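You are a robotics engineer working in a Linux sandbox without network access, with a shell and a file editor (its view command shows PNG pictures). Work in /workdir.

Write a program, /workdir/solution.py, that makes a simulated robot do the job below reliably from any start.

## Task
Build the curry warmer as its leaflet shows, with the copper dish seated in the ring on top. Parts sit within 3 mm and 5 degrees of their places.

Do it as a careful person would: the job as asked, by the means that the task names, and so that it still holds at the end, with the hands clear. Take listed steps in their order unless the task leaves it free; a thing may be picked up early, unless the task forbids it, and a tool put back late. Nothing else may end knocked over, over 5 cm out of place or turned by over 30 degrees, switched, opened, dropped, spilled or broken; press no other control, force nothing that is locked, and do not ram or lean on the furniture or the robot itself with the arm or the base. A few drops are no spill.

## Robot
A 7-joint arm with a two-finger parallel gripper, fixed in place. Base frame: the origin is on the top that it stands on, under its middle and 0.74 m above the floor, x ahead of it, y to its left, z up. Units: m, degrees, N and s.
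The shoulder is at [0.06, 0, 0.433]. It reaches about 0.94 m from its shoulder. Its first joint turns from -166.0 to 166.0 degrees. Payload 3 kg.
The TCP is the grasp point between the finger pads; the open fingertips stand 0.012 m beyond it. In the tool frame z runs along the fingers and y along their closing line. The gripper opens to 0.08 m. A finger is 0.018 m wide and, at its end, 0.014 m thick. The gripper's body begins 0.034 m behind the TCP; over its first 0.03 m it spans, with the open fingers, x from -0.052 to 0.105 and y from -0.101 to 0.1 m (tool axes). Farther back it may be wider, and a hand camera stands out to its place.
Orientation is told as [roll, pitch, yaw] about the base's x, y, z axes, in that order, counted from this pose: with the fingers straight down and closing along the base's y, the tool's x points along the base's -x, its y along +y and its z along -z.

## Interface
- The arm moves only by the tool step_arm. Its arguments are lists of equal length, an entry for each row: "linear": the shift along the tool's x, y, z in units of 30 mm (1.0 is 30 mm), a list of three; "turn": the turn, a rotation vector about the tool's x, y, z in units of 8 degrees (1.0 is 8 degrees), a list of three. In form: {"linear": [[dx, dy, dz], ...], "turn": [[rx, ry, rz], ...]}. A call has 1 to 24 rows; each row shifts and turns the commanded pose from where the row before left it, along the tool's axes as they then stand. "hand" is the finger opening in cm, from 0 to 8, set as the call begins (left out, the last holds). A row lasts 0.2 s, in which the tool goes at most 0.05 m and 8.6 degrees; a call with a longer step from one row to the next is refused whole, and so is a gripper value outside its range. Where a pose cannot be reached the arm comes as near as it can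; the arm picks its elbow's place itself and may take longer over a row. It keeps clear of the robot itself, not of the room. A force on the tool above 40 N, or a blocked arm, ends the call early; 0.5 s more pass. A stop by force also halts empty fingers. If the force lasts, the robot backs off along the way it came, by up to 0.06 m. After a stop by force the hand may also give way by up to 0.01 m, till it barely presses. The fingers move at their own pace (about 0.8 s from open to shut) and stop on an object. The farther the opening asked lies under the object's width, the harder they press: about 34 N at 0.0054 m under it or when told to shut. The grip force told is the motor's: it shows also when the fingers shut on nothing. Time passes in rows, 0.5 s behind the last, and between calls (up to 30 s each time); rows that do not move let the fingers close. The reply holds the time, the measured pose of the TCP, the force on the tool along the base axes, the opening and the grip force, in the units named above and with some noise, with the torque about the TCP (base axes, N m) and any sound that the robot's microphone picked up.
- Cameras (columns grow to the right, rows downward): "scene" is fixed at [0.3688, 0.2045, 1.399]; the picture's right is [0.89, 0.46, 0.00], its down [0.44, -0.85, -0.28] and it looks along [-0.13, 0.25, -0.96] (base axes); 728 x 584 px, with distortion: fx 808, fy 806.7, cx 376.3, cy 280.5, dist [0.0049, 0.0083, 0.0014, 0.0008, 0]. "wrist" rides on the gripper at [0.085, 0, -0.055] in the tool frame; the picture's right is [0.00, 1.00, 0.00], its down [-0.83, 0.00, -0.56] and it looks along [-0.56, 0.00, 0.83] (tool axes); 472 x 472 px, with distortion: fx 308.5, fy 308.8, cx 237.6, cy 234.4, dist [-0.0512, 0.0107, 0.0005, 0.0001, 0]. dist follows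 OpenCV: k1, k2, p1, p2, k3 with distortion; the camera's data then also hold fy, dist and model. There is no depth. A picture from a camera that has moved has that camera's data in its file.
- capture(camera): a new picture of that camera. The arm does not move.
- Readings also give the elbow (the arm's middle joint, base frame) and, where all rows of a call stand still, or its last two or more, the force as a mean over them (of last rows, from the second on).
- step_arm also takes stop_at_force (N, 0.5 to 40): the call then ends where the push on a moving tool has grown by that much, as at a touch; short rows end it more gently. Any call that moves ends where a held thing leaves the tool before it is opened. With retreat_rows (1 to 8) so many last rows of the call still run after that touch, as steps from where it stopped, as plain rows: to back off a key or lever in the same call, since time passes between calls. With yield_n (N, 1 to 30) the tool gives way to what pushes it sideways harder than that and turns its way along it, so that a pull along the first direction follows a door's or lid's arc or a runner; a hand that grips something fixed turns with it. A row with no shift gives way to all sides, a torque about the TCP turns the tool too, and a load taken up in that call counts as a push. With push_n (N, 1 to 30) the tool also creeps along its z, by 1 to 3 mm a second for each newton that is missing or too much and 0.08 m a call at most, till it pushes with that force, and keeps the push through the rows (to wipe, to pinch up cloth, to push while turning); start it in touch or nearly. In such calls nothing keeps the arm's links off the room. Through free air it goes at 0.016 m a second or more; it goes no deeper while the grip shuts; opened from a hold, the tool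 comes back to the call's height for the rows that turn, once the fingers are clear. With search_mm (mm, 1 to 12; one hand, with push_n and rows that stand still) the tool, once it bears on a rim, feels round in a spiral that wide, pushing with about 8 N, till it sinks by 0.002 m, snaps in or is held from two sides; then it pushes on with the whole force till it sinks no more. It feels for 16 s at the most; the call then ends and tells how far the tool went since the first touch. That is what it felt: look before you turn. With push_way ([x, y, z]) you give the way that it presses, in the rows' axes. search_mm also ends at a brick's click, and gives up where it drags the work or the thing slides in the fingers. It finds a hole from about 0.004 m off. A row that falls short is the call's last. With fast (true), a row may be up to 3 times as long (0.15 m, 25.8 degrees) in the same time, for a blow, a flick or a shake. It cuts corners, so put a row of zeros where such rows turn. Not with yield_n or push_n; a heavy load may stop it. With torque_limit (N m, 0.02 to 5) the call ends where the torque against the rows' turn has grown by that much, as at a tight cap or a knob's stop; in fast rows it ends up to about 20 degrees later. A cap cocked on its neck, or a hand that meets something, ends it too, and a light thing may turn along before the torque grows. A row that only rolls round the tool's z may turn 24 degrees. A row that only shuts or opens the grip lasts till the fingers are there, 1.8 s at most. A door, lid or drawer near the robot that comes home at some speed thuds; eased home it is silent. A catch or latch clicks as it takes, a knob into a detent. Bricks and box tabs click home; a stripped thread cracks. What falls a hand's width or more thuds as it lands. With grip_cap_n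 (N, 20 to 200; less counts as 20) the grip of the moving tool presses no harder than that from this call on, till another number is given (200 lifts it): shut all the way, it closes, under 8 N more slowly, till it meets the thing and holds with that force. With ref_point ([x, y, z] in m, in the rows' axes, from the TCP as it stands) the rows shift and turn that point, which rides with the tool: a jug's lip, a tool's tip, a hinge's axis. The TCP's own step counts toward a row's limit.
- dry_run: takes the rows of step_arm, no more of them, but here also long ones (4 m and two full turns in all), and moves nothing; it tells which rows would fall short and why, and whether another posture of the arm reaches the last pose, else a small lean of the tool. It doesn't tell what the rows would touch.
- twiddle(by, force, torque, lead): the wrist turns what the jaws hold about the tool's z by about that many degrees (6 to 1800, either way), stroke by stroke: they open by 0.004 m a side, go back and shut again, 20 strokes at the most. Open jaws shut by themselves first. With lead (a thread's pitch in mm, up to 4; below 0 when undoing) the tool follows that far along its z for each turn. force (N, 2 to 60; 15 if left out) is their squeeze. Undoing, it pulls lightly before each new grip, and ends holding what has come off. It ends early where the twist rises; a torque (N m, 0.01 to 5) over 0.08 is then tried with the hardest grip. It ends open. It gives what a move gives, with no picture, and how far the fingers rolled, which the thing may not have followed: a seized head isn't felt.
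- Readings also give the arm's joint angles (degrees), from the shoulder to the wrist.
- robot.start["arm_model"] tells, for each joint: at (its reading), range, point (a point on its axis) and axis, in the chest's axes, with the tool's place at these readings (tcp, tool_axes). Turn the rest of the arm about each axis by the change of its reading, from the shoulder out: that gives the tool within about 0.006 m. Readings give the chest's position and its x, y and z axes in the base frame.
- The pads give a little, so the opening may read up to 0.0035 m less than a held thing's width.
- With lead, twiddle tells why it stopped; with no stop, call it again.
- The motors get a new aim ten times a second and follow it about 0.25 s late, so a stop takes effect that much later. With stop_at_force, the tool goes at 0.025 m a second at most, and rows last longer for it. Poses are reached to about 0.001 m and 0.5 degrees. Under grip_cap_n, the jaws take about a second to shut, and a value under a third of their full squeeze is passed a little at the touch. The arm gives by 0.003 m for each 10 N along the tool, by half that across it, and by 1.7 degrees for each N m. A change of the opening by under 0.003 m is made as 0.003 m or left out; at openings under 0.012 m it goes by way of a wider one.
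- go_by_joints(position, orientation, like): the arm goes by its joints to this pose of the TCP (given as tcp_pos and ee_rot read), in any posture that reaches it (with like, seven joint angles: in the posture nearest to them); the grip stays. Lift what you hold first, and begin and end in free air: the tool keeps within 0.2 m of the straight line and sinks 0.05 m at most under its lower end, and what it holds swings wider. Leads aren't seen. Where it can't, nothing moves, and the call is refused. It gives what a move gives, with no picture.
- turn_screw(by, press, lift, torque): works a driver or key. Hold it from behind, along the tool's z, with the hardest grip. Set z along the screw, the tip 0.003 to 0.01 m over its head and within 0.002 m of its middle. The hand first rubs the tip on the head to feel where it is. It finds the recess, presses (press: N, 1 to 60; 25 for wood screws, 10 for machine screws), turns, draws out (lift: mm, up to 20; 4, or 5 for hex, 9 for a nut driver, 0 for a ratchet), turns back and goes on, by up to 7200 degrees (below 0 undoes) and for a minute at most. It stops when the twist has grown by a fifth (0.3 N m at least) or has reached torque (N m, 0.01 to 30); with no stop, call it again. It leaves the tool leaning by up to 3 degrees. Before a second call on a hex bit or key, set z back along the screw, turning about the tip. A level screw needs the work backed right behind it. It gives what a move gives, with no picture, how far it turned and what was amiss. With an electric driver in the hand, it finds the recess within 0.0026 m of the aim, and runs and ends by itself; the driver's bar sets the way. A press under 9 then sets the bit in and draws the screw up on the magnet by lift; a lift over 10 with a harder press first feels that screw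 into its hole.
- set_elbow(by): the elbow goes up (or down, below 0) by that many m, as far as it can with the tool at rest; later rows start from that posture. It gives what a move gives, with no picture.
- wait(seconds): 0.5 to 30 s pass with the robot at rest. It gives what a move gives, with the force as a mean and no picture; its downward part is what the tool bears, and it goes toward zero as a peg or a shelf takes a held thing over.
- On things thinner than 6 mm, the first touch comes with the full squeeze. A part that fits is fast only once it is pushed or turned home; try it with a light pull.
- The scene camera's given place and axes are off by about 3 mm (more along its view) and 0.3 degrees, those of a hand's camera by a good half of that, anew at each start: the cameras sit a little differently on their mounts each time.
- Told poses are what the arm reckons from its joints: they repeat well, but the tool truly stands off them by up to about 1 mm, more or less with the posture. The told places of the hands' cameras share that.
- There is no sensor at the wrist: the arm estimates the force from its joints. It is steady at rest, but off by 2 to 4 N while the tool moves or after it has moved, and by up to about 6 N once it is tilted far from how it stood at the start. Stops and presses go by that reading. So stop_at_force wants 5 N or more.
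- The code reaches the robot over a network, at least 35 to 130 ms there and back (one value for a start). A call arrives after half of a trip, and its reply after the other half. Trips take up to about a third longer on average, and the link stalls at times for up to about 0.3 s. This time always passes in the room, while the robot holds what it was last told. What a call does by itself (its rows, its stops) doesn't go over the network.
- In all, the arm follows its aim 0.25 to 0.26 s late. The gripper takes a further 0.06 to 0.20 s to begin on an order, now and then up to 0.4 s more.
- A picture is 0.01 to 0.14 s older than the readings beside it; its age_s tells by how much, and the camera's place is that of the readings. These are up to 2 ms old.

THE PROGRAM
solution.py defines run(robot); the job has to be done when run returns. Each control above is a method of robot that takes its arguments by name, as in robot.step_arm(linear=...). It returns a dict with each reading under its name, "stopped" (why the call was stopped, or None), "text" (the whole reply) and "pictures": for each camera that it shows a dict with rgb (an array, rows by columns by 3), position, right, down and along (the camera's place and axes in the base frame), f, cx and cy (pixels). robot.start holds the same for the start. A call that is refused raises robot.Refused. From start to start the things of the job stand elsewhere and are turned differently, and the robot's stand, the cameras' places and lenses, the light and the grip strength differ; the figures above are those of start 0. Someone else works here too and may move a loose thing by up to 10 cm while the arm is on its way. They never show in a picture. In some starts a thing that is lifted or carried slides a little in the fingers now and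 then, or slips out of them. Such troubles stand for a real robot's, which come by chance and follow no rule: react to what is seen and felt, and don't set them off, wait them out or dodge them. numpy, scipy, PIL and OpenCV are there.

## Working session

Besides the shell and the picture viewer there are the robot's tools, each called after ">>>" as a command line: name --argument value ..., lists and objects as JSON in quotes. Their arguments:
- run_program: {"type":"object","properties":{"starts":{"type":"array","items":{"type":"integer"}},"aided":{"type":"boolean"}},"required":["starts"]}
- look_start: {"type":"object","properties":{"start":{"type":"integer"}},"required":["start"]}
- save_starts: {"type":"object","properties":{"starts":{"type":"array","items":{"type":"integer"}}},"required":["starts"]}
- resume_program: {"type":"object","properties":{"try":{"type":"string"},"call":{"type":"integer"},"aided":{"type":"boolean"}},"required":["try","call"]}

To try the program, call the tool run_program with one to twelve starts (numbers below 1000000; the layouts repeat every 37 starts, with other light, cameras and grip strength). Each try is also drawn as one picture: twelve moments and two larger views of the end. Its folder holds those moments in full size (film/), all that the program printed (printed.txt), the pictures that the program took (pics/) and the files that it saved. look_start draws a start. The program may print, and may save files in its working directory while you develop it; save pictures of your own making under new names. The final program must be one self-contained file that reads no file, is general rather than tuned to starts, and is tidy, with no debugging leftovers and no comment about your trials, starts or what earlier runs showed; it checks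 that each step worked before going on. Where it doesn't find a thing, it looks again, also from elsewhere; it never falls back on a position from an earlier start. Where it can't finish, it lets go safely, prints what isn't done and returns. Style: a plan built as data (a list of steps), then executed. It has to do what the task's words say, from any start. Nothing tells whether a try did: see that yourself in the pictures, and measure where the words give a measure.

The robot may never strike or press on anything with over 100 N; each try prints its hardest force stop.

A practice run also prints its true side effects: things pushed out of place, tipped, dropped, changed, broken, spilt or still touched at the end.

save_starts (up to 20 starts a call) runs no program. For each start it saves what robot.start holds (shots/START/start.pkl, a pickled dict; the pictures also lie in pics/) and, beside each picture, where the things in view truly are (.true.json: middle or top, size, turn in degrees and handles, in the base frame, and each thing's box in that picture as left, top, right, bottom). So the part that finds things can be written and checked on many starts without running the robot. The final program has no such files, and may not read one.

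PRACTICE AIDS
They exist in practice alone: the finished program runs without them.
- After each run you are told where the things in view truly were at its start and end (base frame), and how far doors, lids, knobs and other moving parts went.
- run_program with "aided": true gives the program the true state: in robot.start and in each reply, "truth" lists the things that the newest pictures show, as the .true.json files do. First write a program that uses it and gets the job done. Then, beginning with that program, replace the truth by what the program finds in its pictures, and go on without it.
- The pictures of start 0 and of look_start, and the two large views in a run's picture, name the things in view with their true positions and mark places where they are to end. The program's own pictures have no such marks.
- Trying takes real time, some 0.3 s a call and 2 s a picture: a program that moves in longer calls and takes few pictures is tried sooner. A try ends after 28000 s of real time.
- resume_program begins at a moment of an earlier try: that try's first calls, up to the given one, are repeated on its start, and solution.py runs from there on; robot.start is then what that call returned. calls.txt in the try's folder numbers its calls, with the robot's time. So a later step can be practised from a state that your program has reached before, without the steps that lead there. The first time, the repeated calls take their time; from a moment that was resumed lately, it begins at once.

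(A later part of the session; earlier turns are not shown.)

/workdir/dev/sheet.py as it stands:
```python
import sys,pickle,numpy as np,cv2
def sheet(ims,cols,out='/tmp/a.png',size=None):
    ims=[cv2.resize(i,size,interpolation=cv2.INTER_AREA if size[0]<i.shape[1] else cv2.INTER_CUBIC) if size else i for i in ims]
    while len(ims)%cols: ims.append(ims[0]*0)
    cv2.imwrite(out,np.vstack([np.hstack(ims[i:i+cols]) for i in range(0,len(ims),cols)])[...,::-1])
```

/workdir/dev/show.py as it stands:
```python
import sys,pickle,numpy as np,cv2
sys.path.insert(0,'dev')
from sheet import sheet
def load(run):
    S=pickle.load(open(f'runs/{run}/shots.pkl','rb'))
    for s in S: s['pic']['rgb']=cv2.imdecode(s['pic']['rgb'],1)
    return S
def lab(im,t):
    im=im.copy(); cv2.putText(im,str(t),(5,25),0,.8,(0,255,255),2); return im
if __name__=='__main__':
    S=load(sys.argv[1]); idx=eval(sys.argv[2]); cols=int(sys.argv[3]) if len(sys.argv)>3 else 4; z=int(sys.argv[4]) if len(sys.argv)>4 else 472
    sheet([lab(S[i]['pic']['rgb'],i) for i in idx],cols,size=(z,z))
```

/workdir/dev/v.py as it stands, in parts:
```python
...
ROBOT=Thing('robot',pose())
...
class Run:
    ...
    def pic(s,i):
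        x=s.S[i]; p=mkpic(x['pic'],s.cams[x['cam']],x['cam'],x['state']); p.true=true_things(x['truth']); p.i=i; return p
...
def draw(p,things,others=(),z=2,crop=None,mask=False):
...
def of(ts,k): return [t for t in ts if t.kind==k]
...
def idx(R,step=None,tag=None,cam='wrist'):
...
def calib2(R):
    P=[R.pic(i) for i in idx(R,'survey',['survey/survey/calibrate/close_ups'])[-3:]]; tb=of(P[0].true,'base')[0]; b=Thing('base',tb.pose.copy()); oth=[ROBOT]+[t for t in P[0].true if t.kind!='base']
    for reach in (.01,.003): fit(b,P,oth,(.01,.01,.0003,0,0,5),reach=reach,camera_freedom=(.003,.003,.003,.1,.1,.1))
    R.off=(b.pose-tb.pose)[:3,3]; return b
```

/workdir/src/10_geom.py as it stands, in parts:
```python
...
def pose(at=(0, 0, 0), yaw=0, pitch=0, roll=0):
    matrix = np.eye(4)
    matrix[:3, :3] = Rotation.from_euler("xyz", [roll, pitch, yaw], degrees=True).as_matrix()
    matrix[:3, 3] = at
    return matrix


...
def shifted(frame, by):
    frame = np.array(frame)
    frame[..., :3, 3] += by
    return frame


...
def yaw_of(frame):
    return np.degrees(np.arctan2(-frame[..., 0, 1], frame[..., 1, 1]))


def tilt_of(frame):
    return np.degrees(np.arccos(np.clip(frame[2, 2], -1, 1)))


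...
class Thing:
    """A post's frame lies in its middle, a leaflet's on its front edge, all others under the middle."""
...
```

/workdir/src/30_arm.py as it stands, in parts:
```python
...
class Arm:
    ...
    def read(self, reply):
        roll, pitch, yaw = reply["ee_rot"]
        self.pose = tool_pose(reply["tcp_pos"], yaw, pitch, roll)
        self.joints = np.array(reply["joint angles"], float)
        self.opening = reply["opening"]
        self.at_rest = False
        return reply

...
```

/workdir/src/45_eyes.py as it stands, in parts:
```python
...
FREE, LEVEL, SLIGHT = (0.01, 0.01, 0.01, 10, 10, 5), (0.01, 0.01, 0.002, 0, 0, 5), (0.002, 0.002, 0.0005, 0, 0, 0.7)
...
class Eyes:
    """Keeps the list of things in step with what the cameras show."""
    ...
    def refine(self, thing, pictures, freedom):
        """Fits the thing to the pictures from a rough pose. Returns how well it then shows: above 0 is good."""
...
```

View /workdir/runs/012_start7/film.png

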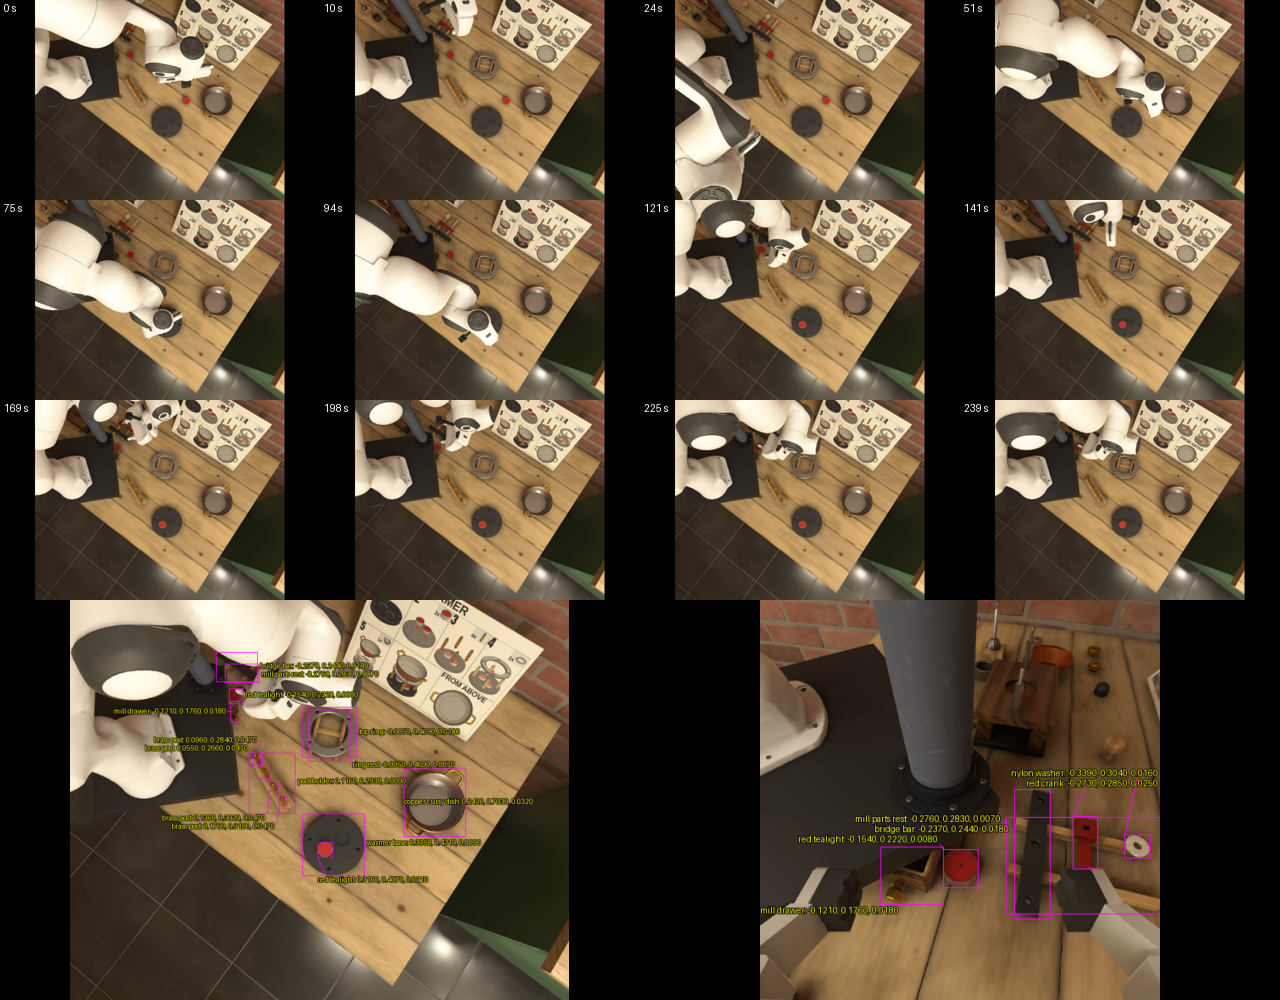

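```bash
cd /workdir && grep 'STEP\|RECOG\|TROUBLE\|likely holder\|SURVEY holder' runs/012_start19/log.txt | cut -c1-130 | head -24; grep -A9 -m1 'STEP post 1' runs/012_start19/log.txt | cut -c1-150; python - <<'E'
import sys; sys.path.insert(0,'dev')
from show import *
A=load('012_start36'); B=load('012_start19')
ii=[i for i,s in enumerate(B) if 'locate' in s['tag']][4:8]
sheet([lab(A[i]['pic']['rgb'],i) for i in (3,4,5,6)]+[lab(B[i]['pic']['rgb'],i) for i in ii],4,size=(400,400))
E
```

```text
   likely holder [([0.1, 0.19, 0.0], 0, 0.77)]
SURVEY holder at [0.1  0.19 0.  ] yaw 160.0 tilt 0.0 ERR [-120.  -19.   -0.] trueyaw 32.0 tilt 0
STEP tealight 1
RECOGNISE True tealight at [ 0.5334  0.0723 -0.0004] yaw 0.1 tilt 0.0 ERR [-1.6  0.3  0.1] trueyaw -2.0 tilt 0
RECOGNISE True tealight at [0.4546 0.2342 0.0122] yaw -0.0 tilt 0.0 ERR [-1.4 -0.8 -0.3] trueyaw 31.0 tilt 0
STEP tealight 2
RECOGNISE True tealight at [ 0.3889  0.3648 -0.0011] yaw -0.0 tilt 0.0 ERR [-2.1 -1.2 -0.6] trueyaw 176.0 tilt 0
RECOGNISE True tealight at [0.5083 0.2281 0.0121] yaw -0.0 tilt 0.0 ERR [-1.7 -0.9 -0.4] trueyaw 168.0 tilt 0
STEP post 1
RECOGNISE True post at [0.1626 0.1724 0.0501] yaw 50.1 tilt 0.0 ERR [-1.4 -1.6  3.1] trueyaw 32.0 tilt 0
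TROUBLE the hand cannot get at the part
STEP post 1
RECOGNISE True post at [0.162  0.172  0.0467] yaw 132.4 tilt 0.0 ERR [-2.  -2.  -0.3] trueyaw 32.0 tilt 0
TROUBLE the hand cannot get at the part
STEP post 1
RECOGNISE True post at [0.1621 0.1723 0.0498] yaw 42.3 tilt 0.0 ERR [-1.9 -1.7  2.8] trueyaw 32.0 tilt 0
TROUBLE the hand cannot get at the part
STEP post 1
RECOGNISE True post at [0.1996 0.1955 0.0463] yaw 79.4 tilt 0.0 ERR [-1.4 -1.5 -0.7] trueyaw 32.0 tilt 0
RECOGNISE True post at [0.431  0.1908 0.0462] yaw 135.9 tilt 0.0 ERR [-2.  -1.2 -0.8] trueyaw 38.0 tilt 0
STEP post 2
RECOGNISE True post at [0.162  0.1712 0.0454] yaw 94.9 tilt 0.6 ERR [-2.  -2.8 -1.6] trueyaw 32.0 tilt 0
TROUBLE the hand cannot get at the part
STEP post 2
STEP post 1
  #117 PIC 27 scene keep_track
  #118 go_by_joints   [0.4958, 0.2177, 0.1996] [-0.2, -0.2, 40.0] F [0.8, -2.0, 2.1] 0.0799 0.1 [27, 15, 0, 140, 0, 25, -13] 148.1  
  #120 go_by_joints   [0.2341, 0.1939, 0.1421] [-0.5, 70.1, 19.7] F [-1.7, -3.3, 1.6] 0.0799 0.1 [30, 34, 6, 133, 13, 82, 7] 151.3  
  #122 PIC 28 wrist locate/close_ups
  #123 go_by_joints   [0.2342, 0.1414, 0.1423] [0.7, 70.0, -19.6] F [-1.4, -3.8, 2.2] 0.0799 0.1 [4, 29, 9, 147, 29, 72, 6] 154.2  
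  #125 PIC 29 wrist locate/close_ups
   likely post [([0.162, 0.172, 0.047], 0, 0.9), ([0.197, 0.192, 0.047], 0, 0.8), ([0.137, 0.172, 0.034], 70, 0.73)]
   merit post edge 0.68 colour 0.87 [0.1625 0.1724 0.0501] 0
   merit post edge 0.69 colour 0.89 [0.1626 0.1724 0.0501] 0
```

View /tmp/a.png

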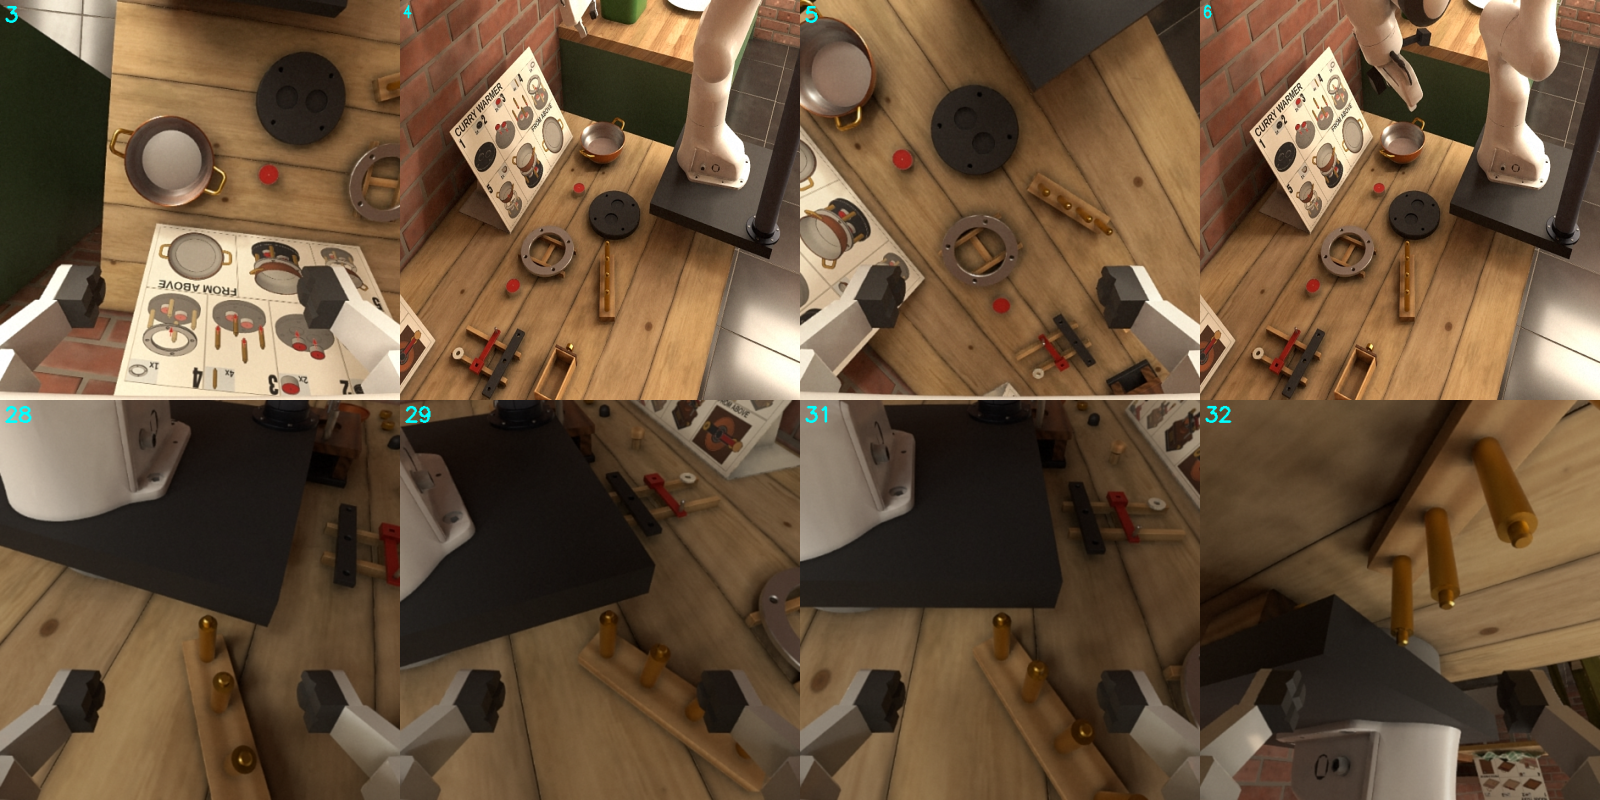

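```bash
cd /workdir && cat > dev/tr.sh <<'E'
# usage: tr.sh RUN N WIDTH : N telling lines before each TROUBLE
grep -v '^  #[0-9]* \(dry\|go_by\|wait\)\|  likely\|  merit' runs/$1/log.txt | sed "s/ trueyaw [-0-9.]*//; s/\[[-0-9, ]*\] [0-9.]* / /; s/step_arm/s/; s/{'stop_at_force'/{f/; s/00000000*[0-9]//" | cut -c1-${3:-150} | grep -B${2:-6} -m${4:-3} TROUBLE
E
sh dev/tr.sh 012_start2 22 150 1;  sh dev/tr.sh 012_start2 3 | tail -4; sh dev/tr.sh 012_start23 22 | tail -23
```

```text
  #278 s 1 {'hand': 0} [0.027, -0.2052, 0.0614] [-0.4, 44.9, -99.1] F [3.5, -1.0, -0.8] 0.0136 24.2   
  #280 s 4  [0.0263, -0.2052, 0.0756] [-0.4, 44.9, -99.1] F [3.3, -0.5, -4.5] 0.0136 23.8   
  #283 s 24  [0.1198, -0.4133, 0.1636] [-0.2, 44.9, -80.1] F [5.2, -1.8, -3.6] 0.0136 24.3   
  #284 s 10  [0.2136, -0.499, 0.1139] [-0.3, 45.0, -71.1] F [4.0, 0.2, -2.9] 0.0136 24.1   
  #286 PIC 54 wrist set_in/line_up
GRIP 0.80 [-0.5 -1.7 14.8] post at [ 0.2142 -0.5006  0.0992] yaw -138.2 tilt 0.2 ERR [ 0.2 -0.6  0.2] tilt 0
CONFIRM True 0.86 base at [ 0.1744 -0.4492  0.0005] yaw 81.9 tilt 0.0 ERR [0.4 0.8 0.5] tilt 0
  #287 s 9 {f: 7} [0.2124, -0.4993, 0.081] [-0.3, 45.0, -71.1] F [3.7, -0.5, -1.7] 0.0136 24.0   
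  #289 PIC 55 wrist set_in/line_up
GRIP 0.79 [-0.4 -1.5 14.8] post at [ 0.2131 -0.5005  0.0665] yaw -138.2 tilt 0.4 ERR [ 0.1 -0.5 -0.5] tilt 0
CONFIRM True 0.86 base at [ 0.1742 -0.4492  0.0007] yaw 82.0 tilt 0.0 ERR [0.2 0.8 0.7] tilt 0
  #290 s 3 {f: 12} [0.2111, -0.4993, 0.0726] [-0.5, 44.5, -70.7] F [5.9, -0.7, -3.4] 0.0136 24.1   
  #292 s 7 {f: 12} [0.2122, -0.4993, 0.0642] [-0.4, 44.5, -71.2] F [4.1, -2.0, -3.1] 0.0136 23.5   
SETIN [-0.1 -0.1  1.5]
  #294 s 1 {'hand': 2.8} [0.2121, -0.4992, 0.0639] [-0.4, 44.5, -71.2] F [4.1, -1.9, -2.2] 0.0275 0.1   
  #296 s 4  [0.2118, -0.4989, 0.1201] [-0.4, 44.4, -71.2] F [3.5, -1.8, -3.0] 0.0275 0.1   
  #297 s 1 {'hand': 8.0} [0.2118, -0.499, 0.1199] [-0.5, 44.5, -71.2] F [3.4, -1.8, -2.9] 0.08 0.1   
  #299 PIC 56 wrist 
  #304 PIC 57 wrist close_ups
RECOGNISE True post at [ 0.2138 -0.5028  0.0478] yaw 78.7 tilt 5.3 ERR [ 0.8 -2.8  0.8] tilt 0
CONFIRM True 0.82 base at [ 0.1739 -0.4497  0.0006] yaw 82.0 tilt 0.0 ERR [-0.1  0.3  0.6] tilt 0
SEATED False [-1.8 -1.7  0.1]
TROUBLE the part does not sit in its place
RECOGNISE True dish at [ 0.1741 -0.4492  0.0774] yaw 76.7 tilt 0.0 ERR [ 0.1 -1.2 -0.1] tilt 0
CONFIRM True 0.87 base at [ 0.1746 -0.4502  0.0003] yaw 81.9 tilt 0.0 ERR [ 0.6 -0.2  0.3] tilt 0
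SEATED False [ 1.   0.6 -0.9]
TROUBLE the part does not sit in its place
  #416 s 1 {'hand': 0} [0.1772, -0.161, 0.0605] [0.2, 45.0, -55.9] F [-2.0, -0.3, -1.4] 0.0134 39.6   
  #418 s 4  [0.1768, -0.1607, 0.0757] [0.2, 45.0, -55.9] F [-2.8, -2.0, -2.9] 0.0134 38.4   
  #421 s 24  [0.1198, -0.3725, 0.1529] [-0.2, 45.0, -82.4] F [-1.1, 1.1, -1.3] 0.0134 39.0   
  #422 s 7  [0.0673, -0.4312, 0.1084] [0.3, 45.1, -89.8] F [-1.7, -1.3, -2.3] 0.0134 38.7   
  #424 PIC 95 wrist set_in/line_up
GRIP 0.80 [ 1.1  1.7 13.9] post at [ 0.0693 -0.4301  0.0947] yaw 149.8 tilt 0.2 ERR [ 1.3  0.9 -0.3] tilt 0
CONFIRM True 0.86 base at [ 0.1042 -0.3777  0.0002] yaw 9.9 tilt 0.0 ERR [1.2 1.3 0.2] tilt 0
  #425 s 8 {f: 7} [0.0661, -0.4316, 0.08] [0.0, 44.7, -90.0] F [0.9, 1.4, 0.0] 0.0134 39.2   
  #427 PIC 96 wrist set_in/line_up
GRIP 0.79 [ 0.4  1.4 12.9] post at [ 0.0671 -0.4307  0.0673] yaw 149.8 tilt 0.5 ERR [1.1 1.3 0.3] tilt 0
CONFIRM True 0.86 base at [ 0.104  -0.3777  0.0004] yaw 9.9 tilt 0.0 ERR [1.  1.3 0.4] tilt 0
  #428 s 3 {f: 12} [0.0662, -0.4314, 0.0712] [0.3, 45.1, -89.8] F [-2.6, -3.0, 0.2] 0.0134 39.5   
  #430 s 7 {f: 12} [0.0658, -0.431, 0.0613] [0.7, 45.0, -89.1] F [-4.8, 0.5, -1.4] 0.0134 39.3   
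SETIN [-0.1  0.   0.9]
  #432 s 1 {'hand': 2.8} [0.0664, -0.431, 0.061] [0.5, 45.0, -89.1] F [-2.8, -0.4, -2.4] 0.0275 0.0   
  #434 s 4  [0.0661, -0.4306, 0.1201] [0.5, 44.9, -89.1] F [-3.2, -1.1, -2.7] 0.0275 0.1   
  #435 s 1 {'hand': 8.0} [0.0664, -0.4307, 0.1202] [0.5, 45.0, -89.1] F [-3.0, -1.0, -2.2] 0.0801 0.1   
  #437 PIC 97 wrist 
  #442 PIC 98 wrist close_ups
RECOGNISE True post at [ 0.0676 -0.4323  0.0477] yaw 82.6 tilt 5.2 ERR [ 0.6 -1.3  0.7] tilt 0
CONFIRM True 0.81 base at [ 0.1043 -0.3782  0.0001] yaw 9.8 tilt 0.0 ERR [1.3 0.8 0.1] tilt 0
SEATED False [-0.1 -1.8  0.6]
TROUBLE the part does not sit in its place
```

```bash
cd /workdir && grep -B5 -m1 'RECOGNISE True dish at . 0.1741' runs/012_start2/log.txt | cut -c1-130; grep 'merit post' runs/012_start2/log.txt | grep ' 0.21[0-9]* -0.50' | head -5; cat > /tmp/t.py <<'E'
exec(open('dev/v.py').read())
import types
ims=[]
E=Eyes.__new__(Eyes); E.arm=types.SimpleNamespace(held=None)
for n,I,k,at in ((2,(56,57),'post',(.213,-.5)),(23,(97,98),'post',(.067,-.431)),(2,None,'dish',(.174,-.449))):
    R=Run('012_start%d'%n); b=calib2(R); I=I or [idx(R,'copper',[''])[0],idx(R,'copper',[''])[0]+1]; P=[R.pic(i) for i in I]; E.things=[ROBOT,b]
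    t=min(of(P[0].true,k),key=lambda t:norm(t.pose[:2,3]-at)); d=Thing(k,shifted(t.pose,R.off)); print(E.refine(d,P,FREE),tilt_of(d.pose),yaw_of(d.pose),yaw_of(t.pose))
    ims+=[draw(p,[d],[b],z=3 if k=='post' else 1,crop=20) for p in P]
sheet(ims,3,size=(450,450))
E
python /tmp/t.py
```

```text
   likely dish [([0.159, -0.444, 0.084], 0, 0.92), ([0.199, -0.454, 0.087], 12, 0.55), ([0.159, -0.484, 0.087], 12, 0.43)]
   merit dish edge 0.81 colour 0.88 [ 0.1741 -0.4492  0.0774] 0
   merit dish edge 0.75 colour 0.88 [ 0.1735 -0.4486  0.0773] 2
   merit dish edge 0.28 colour 0.42 [ 0.1947 -0.4587  0.089 ] 13
   merit dish edge 0.31 colour 0.43 [ 0.1637 -0.4731  0.0861] 9
RECOGNISE True dish at [ 0.1741 -0.4492  0.0774] yaw 76.7 tilt 0.0 ERR [ 0.1 -1.2 -0.1] trueyaw -103.0 tilt 0
   merit post edge 0.74 colour 0.43 [ 0.2138 -0.5029  0.048 ] 6
   merit post edge 0.74 colour 0.47 [ 0.2138 -0.5028  0.0478] 5
0.15647847007618598 5.463595587584009 116.05472822326301 -57.0
0.2103092053166703 5.274415716264535 82.95683703268949 -134.0
0.20550754568251406 8.537736462515939e-07 -103.30918290529362 -103.0
```

View /tmp/a.png

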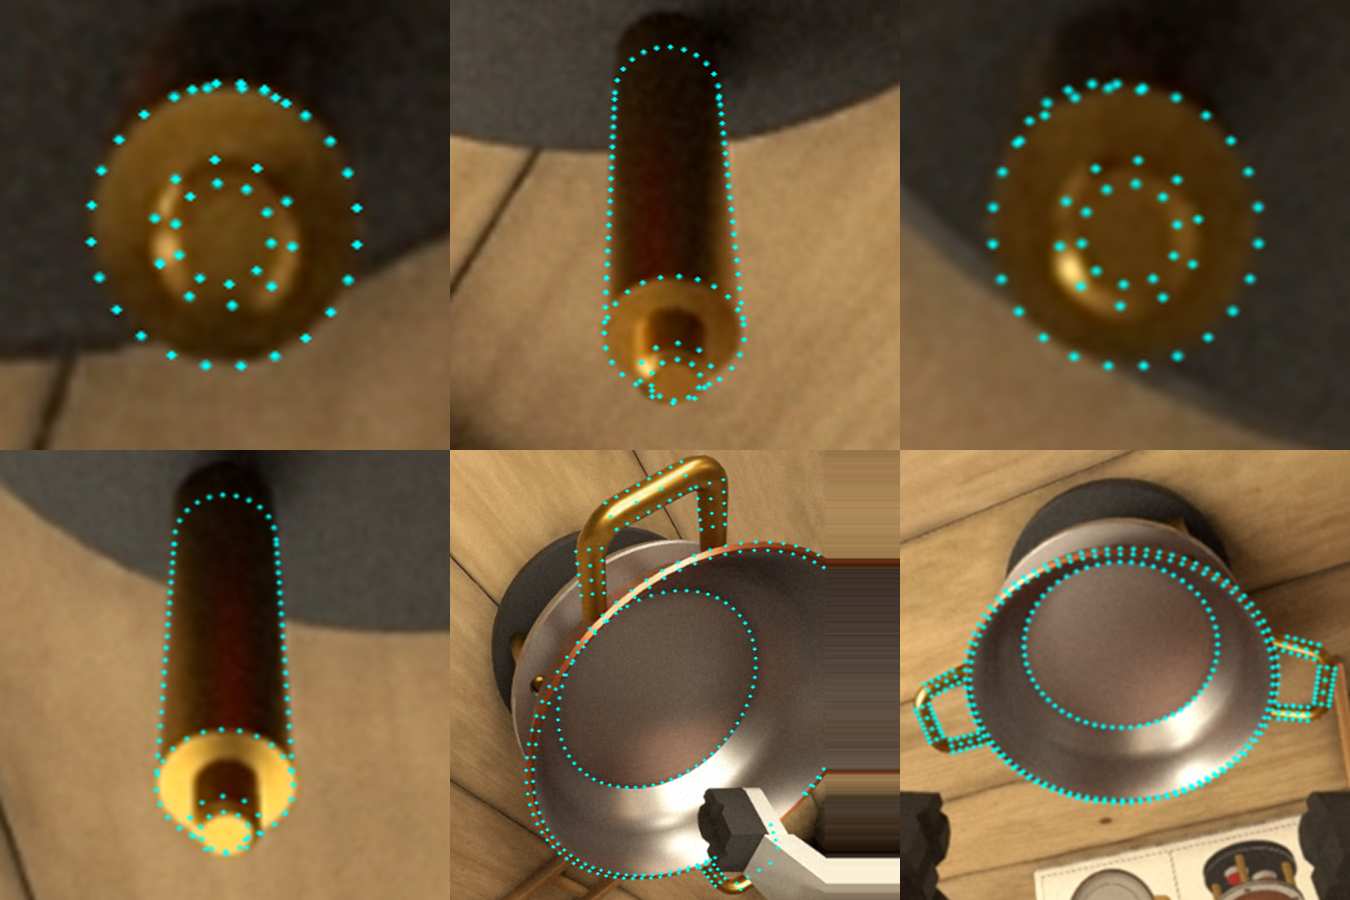

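```bash
cd /workdir && sed -n '/STEP copper/,/TROUBLE/p' runs/012_start2/log.txt | grep -v '^  #[0-9]* \(dry\|go_by\|wait\)\|  likely\|  merit\|base at' | sed "s/\[[-0-9, ]*\] [0-9.]* / /; s/step_arm/s/" | cut -c1-150 | head -24
```

```text
STEP copper dish
  #361 PIC 69 scene keep_track
  #364 PIC 70 wrist locate/close_ups
  #367 PIC 71 wrist locate/close_ups
RECOGNISE True dish at [ 0.182  -0.6761 -0.0002] yaw -21.7 tilt 0.0 ERR [ 0.  -1.1  0.3] trueyaw 158.0 tilt 0
  #368 s 1 {'hand': 2.6} [0.1354, -0.7158, 0.1817] [0.1, 0.1, 40.1] F [1.3, 0.1, -1.2] 0.0258 0.0   
  #373 s 2  [0.1249, -0.7187, 0.0867] [14.3, -0.1, -54.0] F [2.2, 0.1, -1.7] 0.0258 0.0   
  #375 PIC 72 wrist pick_up
CONFIRM True 0.77 dish at [ 0.1826 -0.6758 -0.0001] yaw -21.9 tilt 0.0 ERR [ 0.6 -0.8  0.4] trueyaw 158.0 tilt 0
  #376 s 1  [0.1245, -0.7185, 0.0771] [13.8, 0.1, -54.0] F [2.6, -0.3, -3.3] 0.0258 0.1   
  #378 s 9 {'stop_at_force': 10} [0.1244, -0.7179, 0.0416] [13.7, -0.3, -53.5] F [2.5, 0.5, -2.9] 0.0258 0.2   
  #380 s 1 {'hand': 0} [0.1244, -0.7178, 0.0414] [14.1, -0.3, -53.4] F [3.8, -1.1, -2.2] 0.0029 24.4   
  #382 s 4  [0.1246, -0.7181, 0.0547] [13.9, -0.3, -53.5] F [1.9, -1.2, -6.2] 0.0029 23.7   
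  #385 s 24  [0.2241, -0.518, 0.1543] [14.4, -0.3, 40.8] F [2.4, -2.3, -5.0] 0.0029 23.9   
  #386 s 2  [0.2291, -0.4978, 0.1548] [14.1, -0.6, 50.4] F [3.7, -0.4, -4.4] 0.0029 24.2   
  #388 PIC 73 wrist set_in/line_up
GRIP 0.58 [-36.8 -59.7  38.1] dish at [ 0.1757 -0.4535  0.1153] yaw 81.9 tilt 1.0 ERR [-3.7 -6.   2.8] trueyaw -104.0 tilt 1
  #389 s 6 {'stop_at_force': 7} [0.2275, -0.4949, 0.1344] [15.0, -0.4, 50.3] F [3.5, -3.1, -4.9] 0.0029 23.4   
  #391 PIC 74 wrist set_in/line_up
GRIP 0.65 [-37.2 -59.4  37.7] dish at [ 0.1731 -0.4502  0.0973] yaw 82.1 tilt 1.3 ERR [-4.3 -5.9  3.8] trueyaw -104.0 tilt 0
  #392 s 3 {'stop_at_force': 10} [0.2278, -0.4945, 0.1241] [14.8, -1.8, 50.3] F [2.5, -0.5, -4.1] 0.0029 24.1   
  #394 s 6 {'stop_at_force': 10} [0.2271, -0.4966, 0.1195] [15.1, -2.0, 50.3] F [0.0, -2.7, 3.3] 0.0032 24.3   
  #396 s 4  [0.2273, -0.4942, 0.128] [14.1, -1.5, 50.0] F [1.9, -1.4, -4.0] 0.0029 24.4   
  #398 s 2 {'stop_at_force': 7} [0.2273, -0.4951, 0.1336] [14.8, -1.8, 50.0] F [2.2, 0.7, -6.1] 0.0029 24.1   
```

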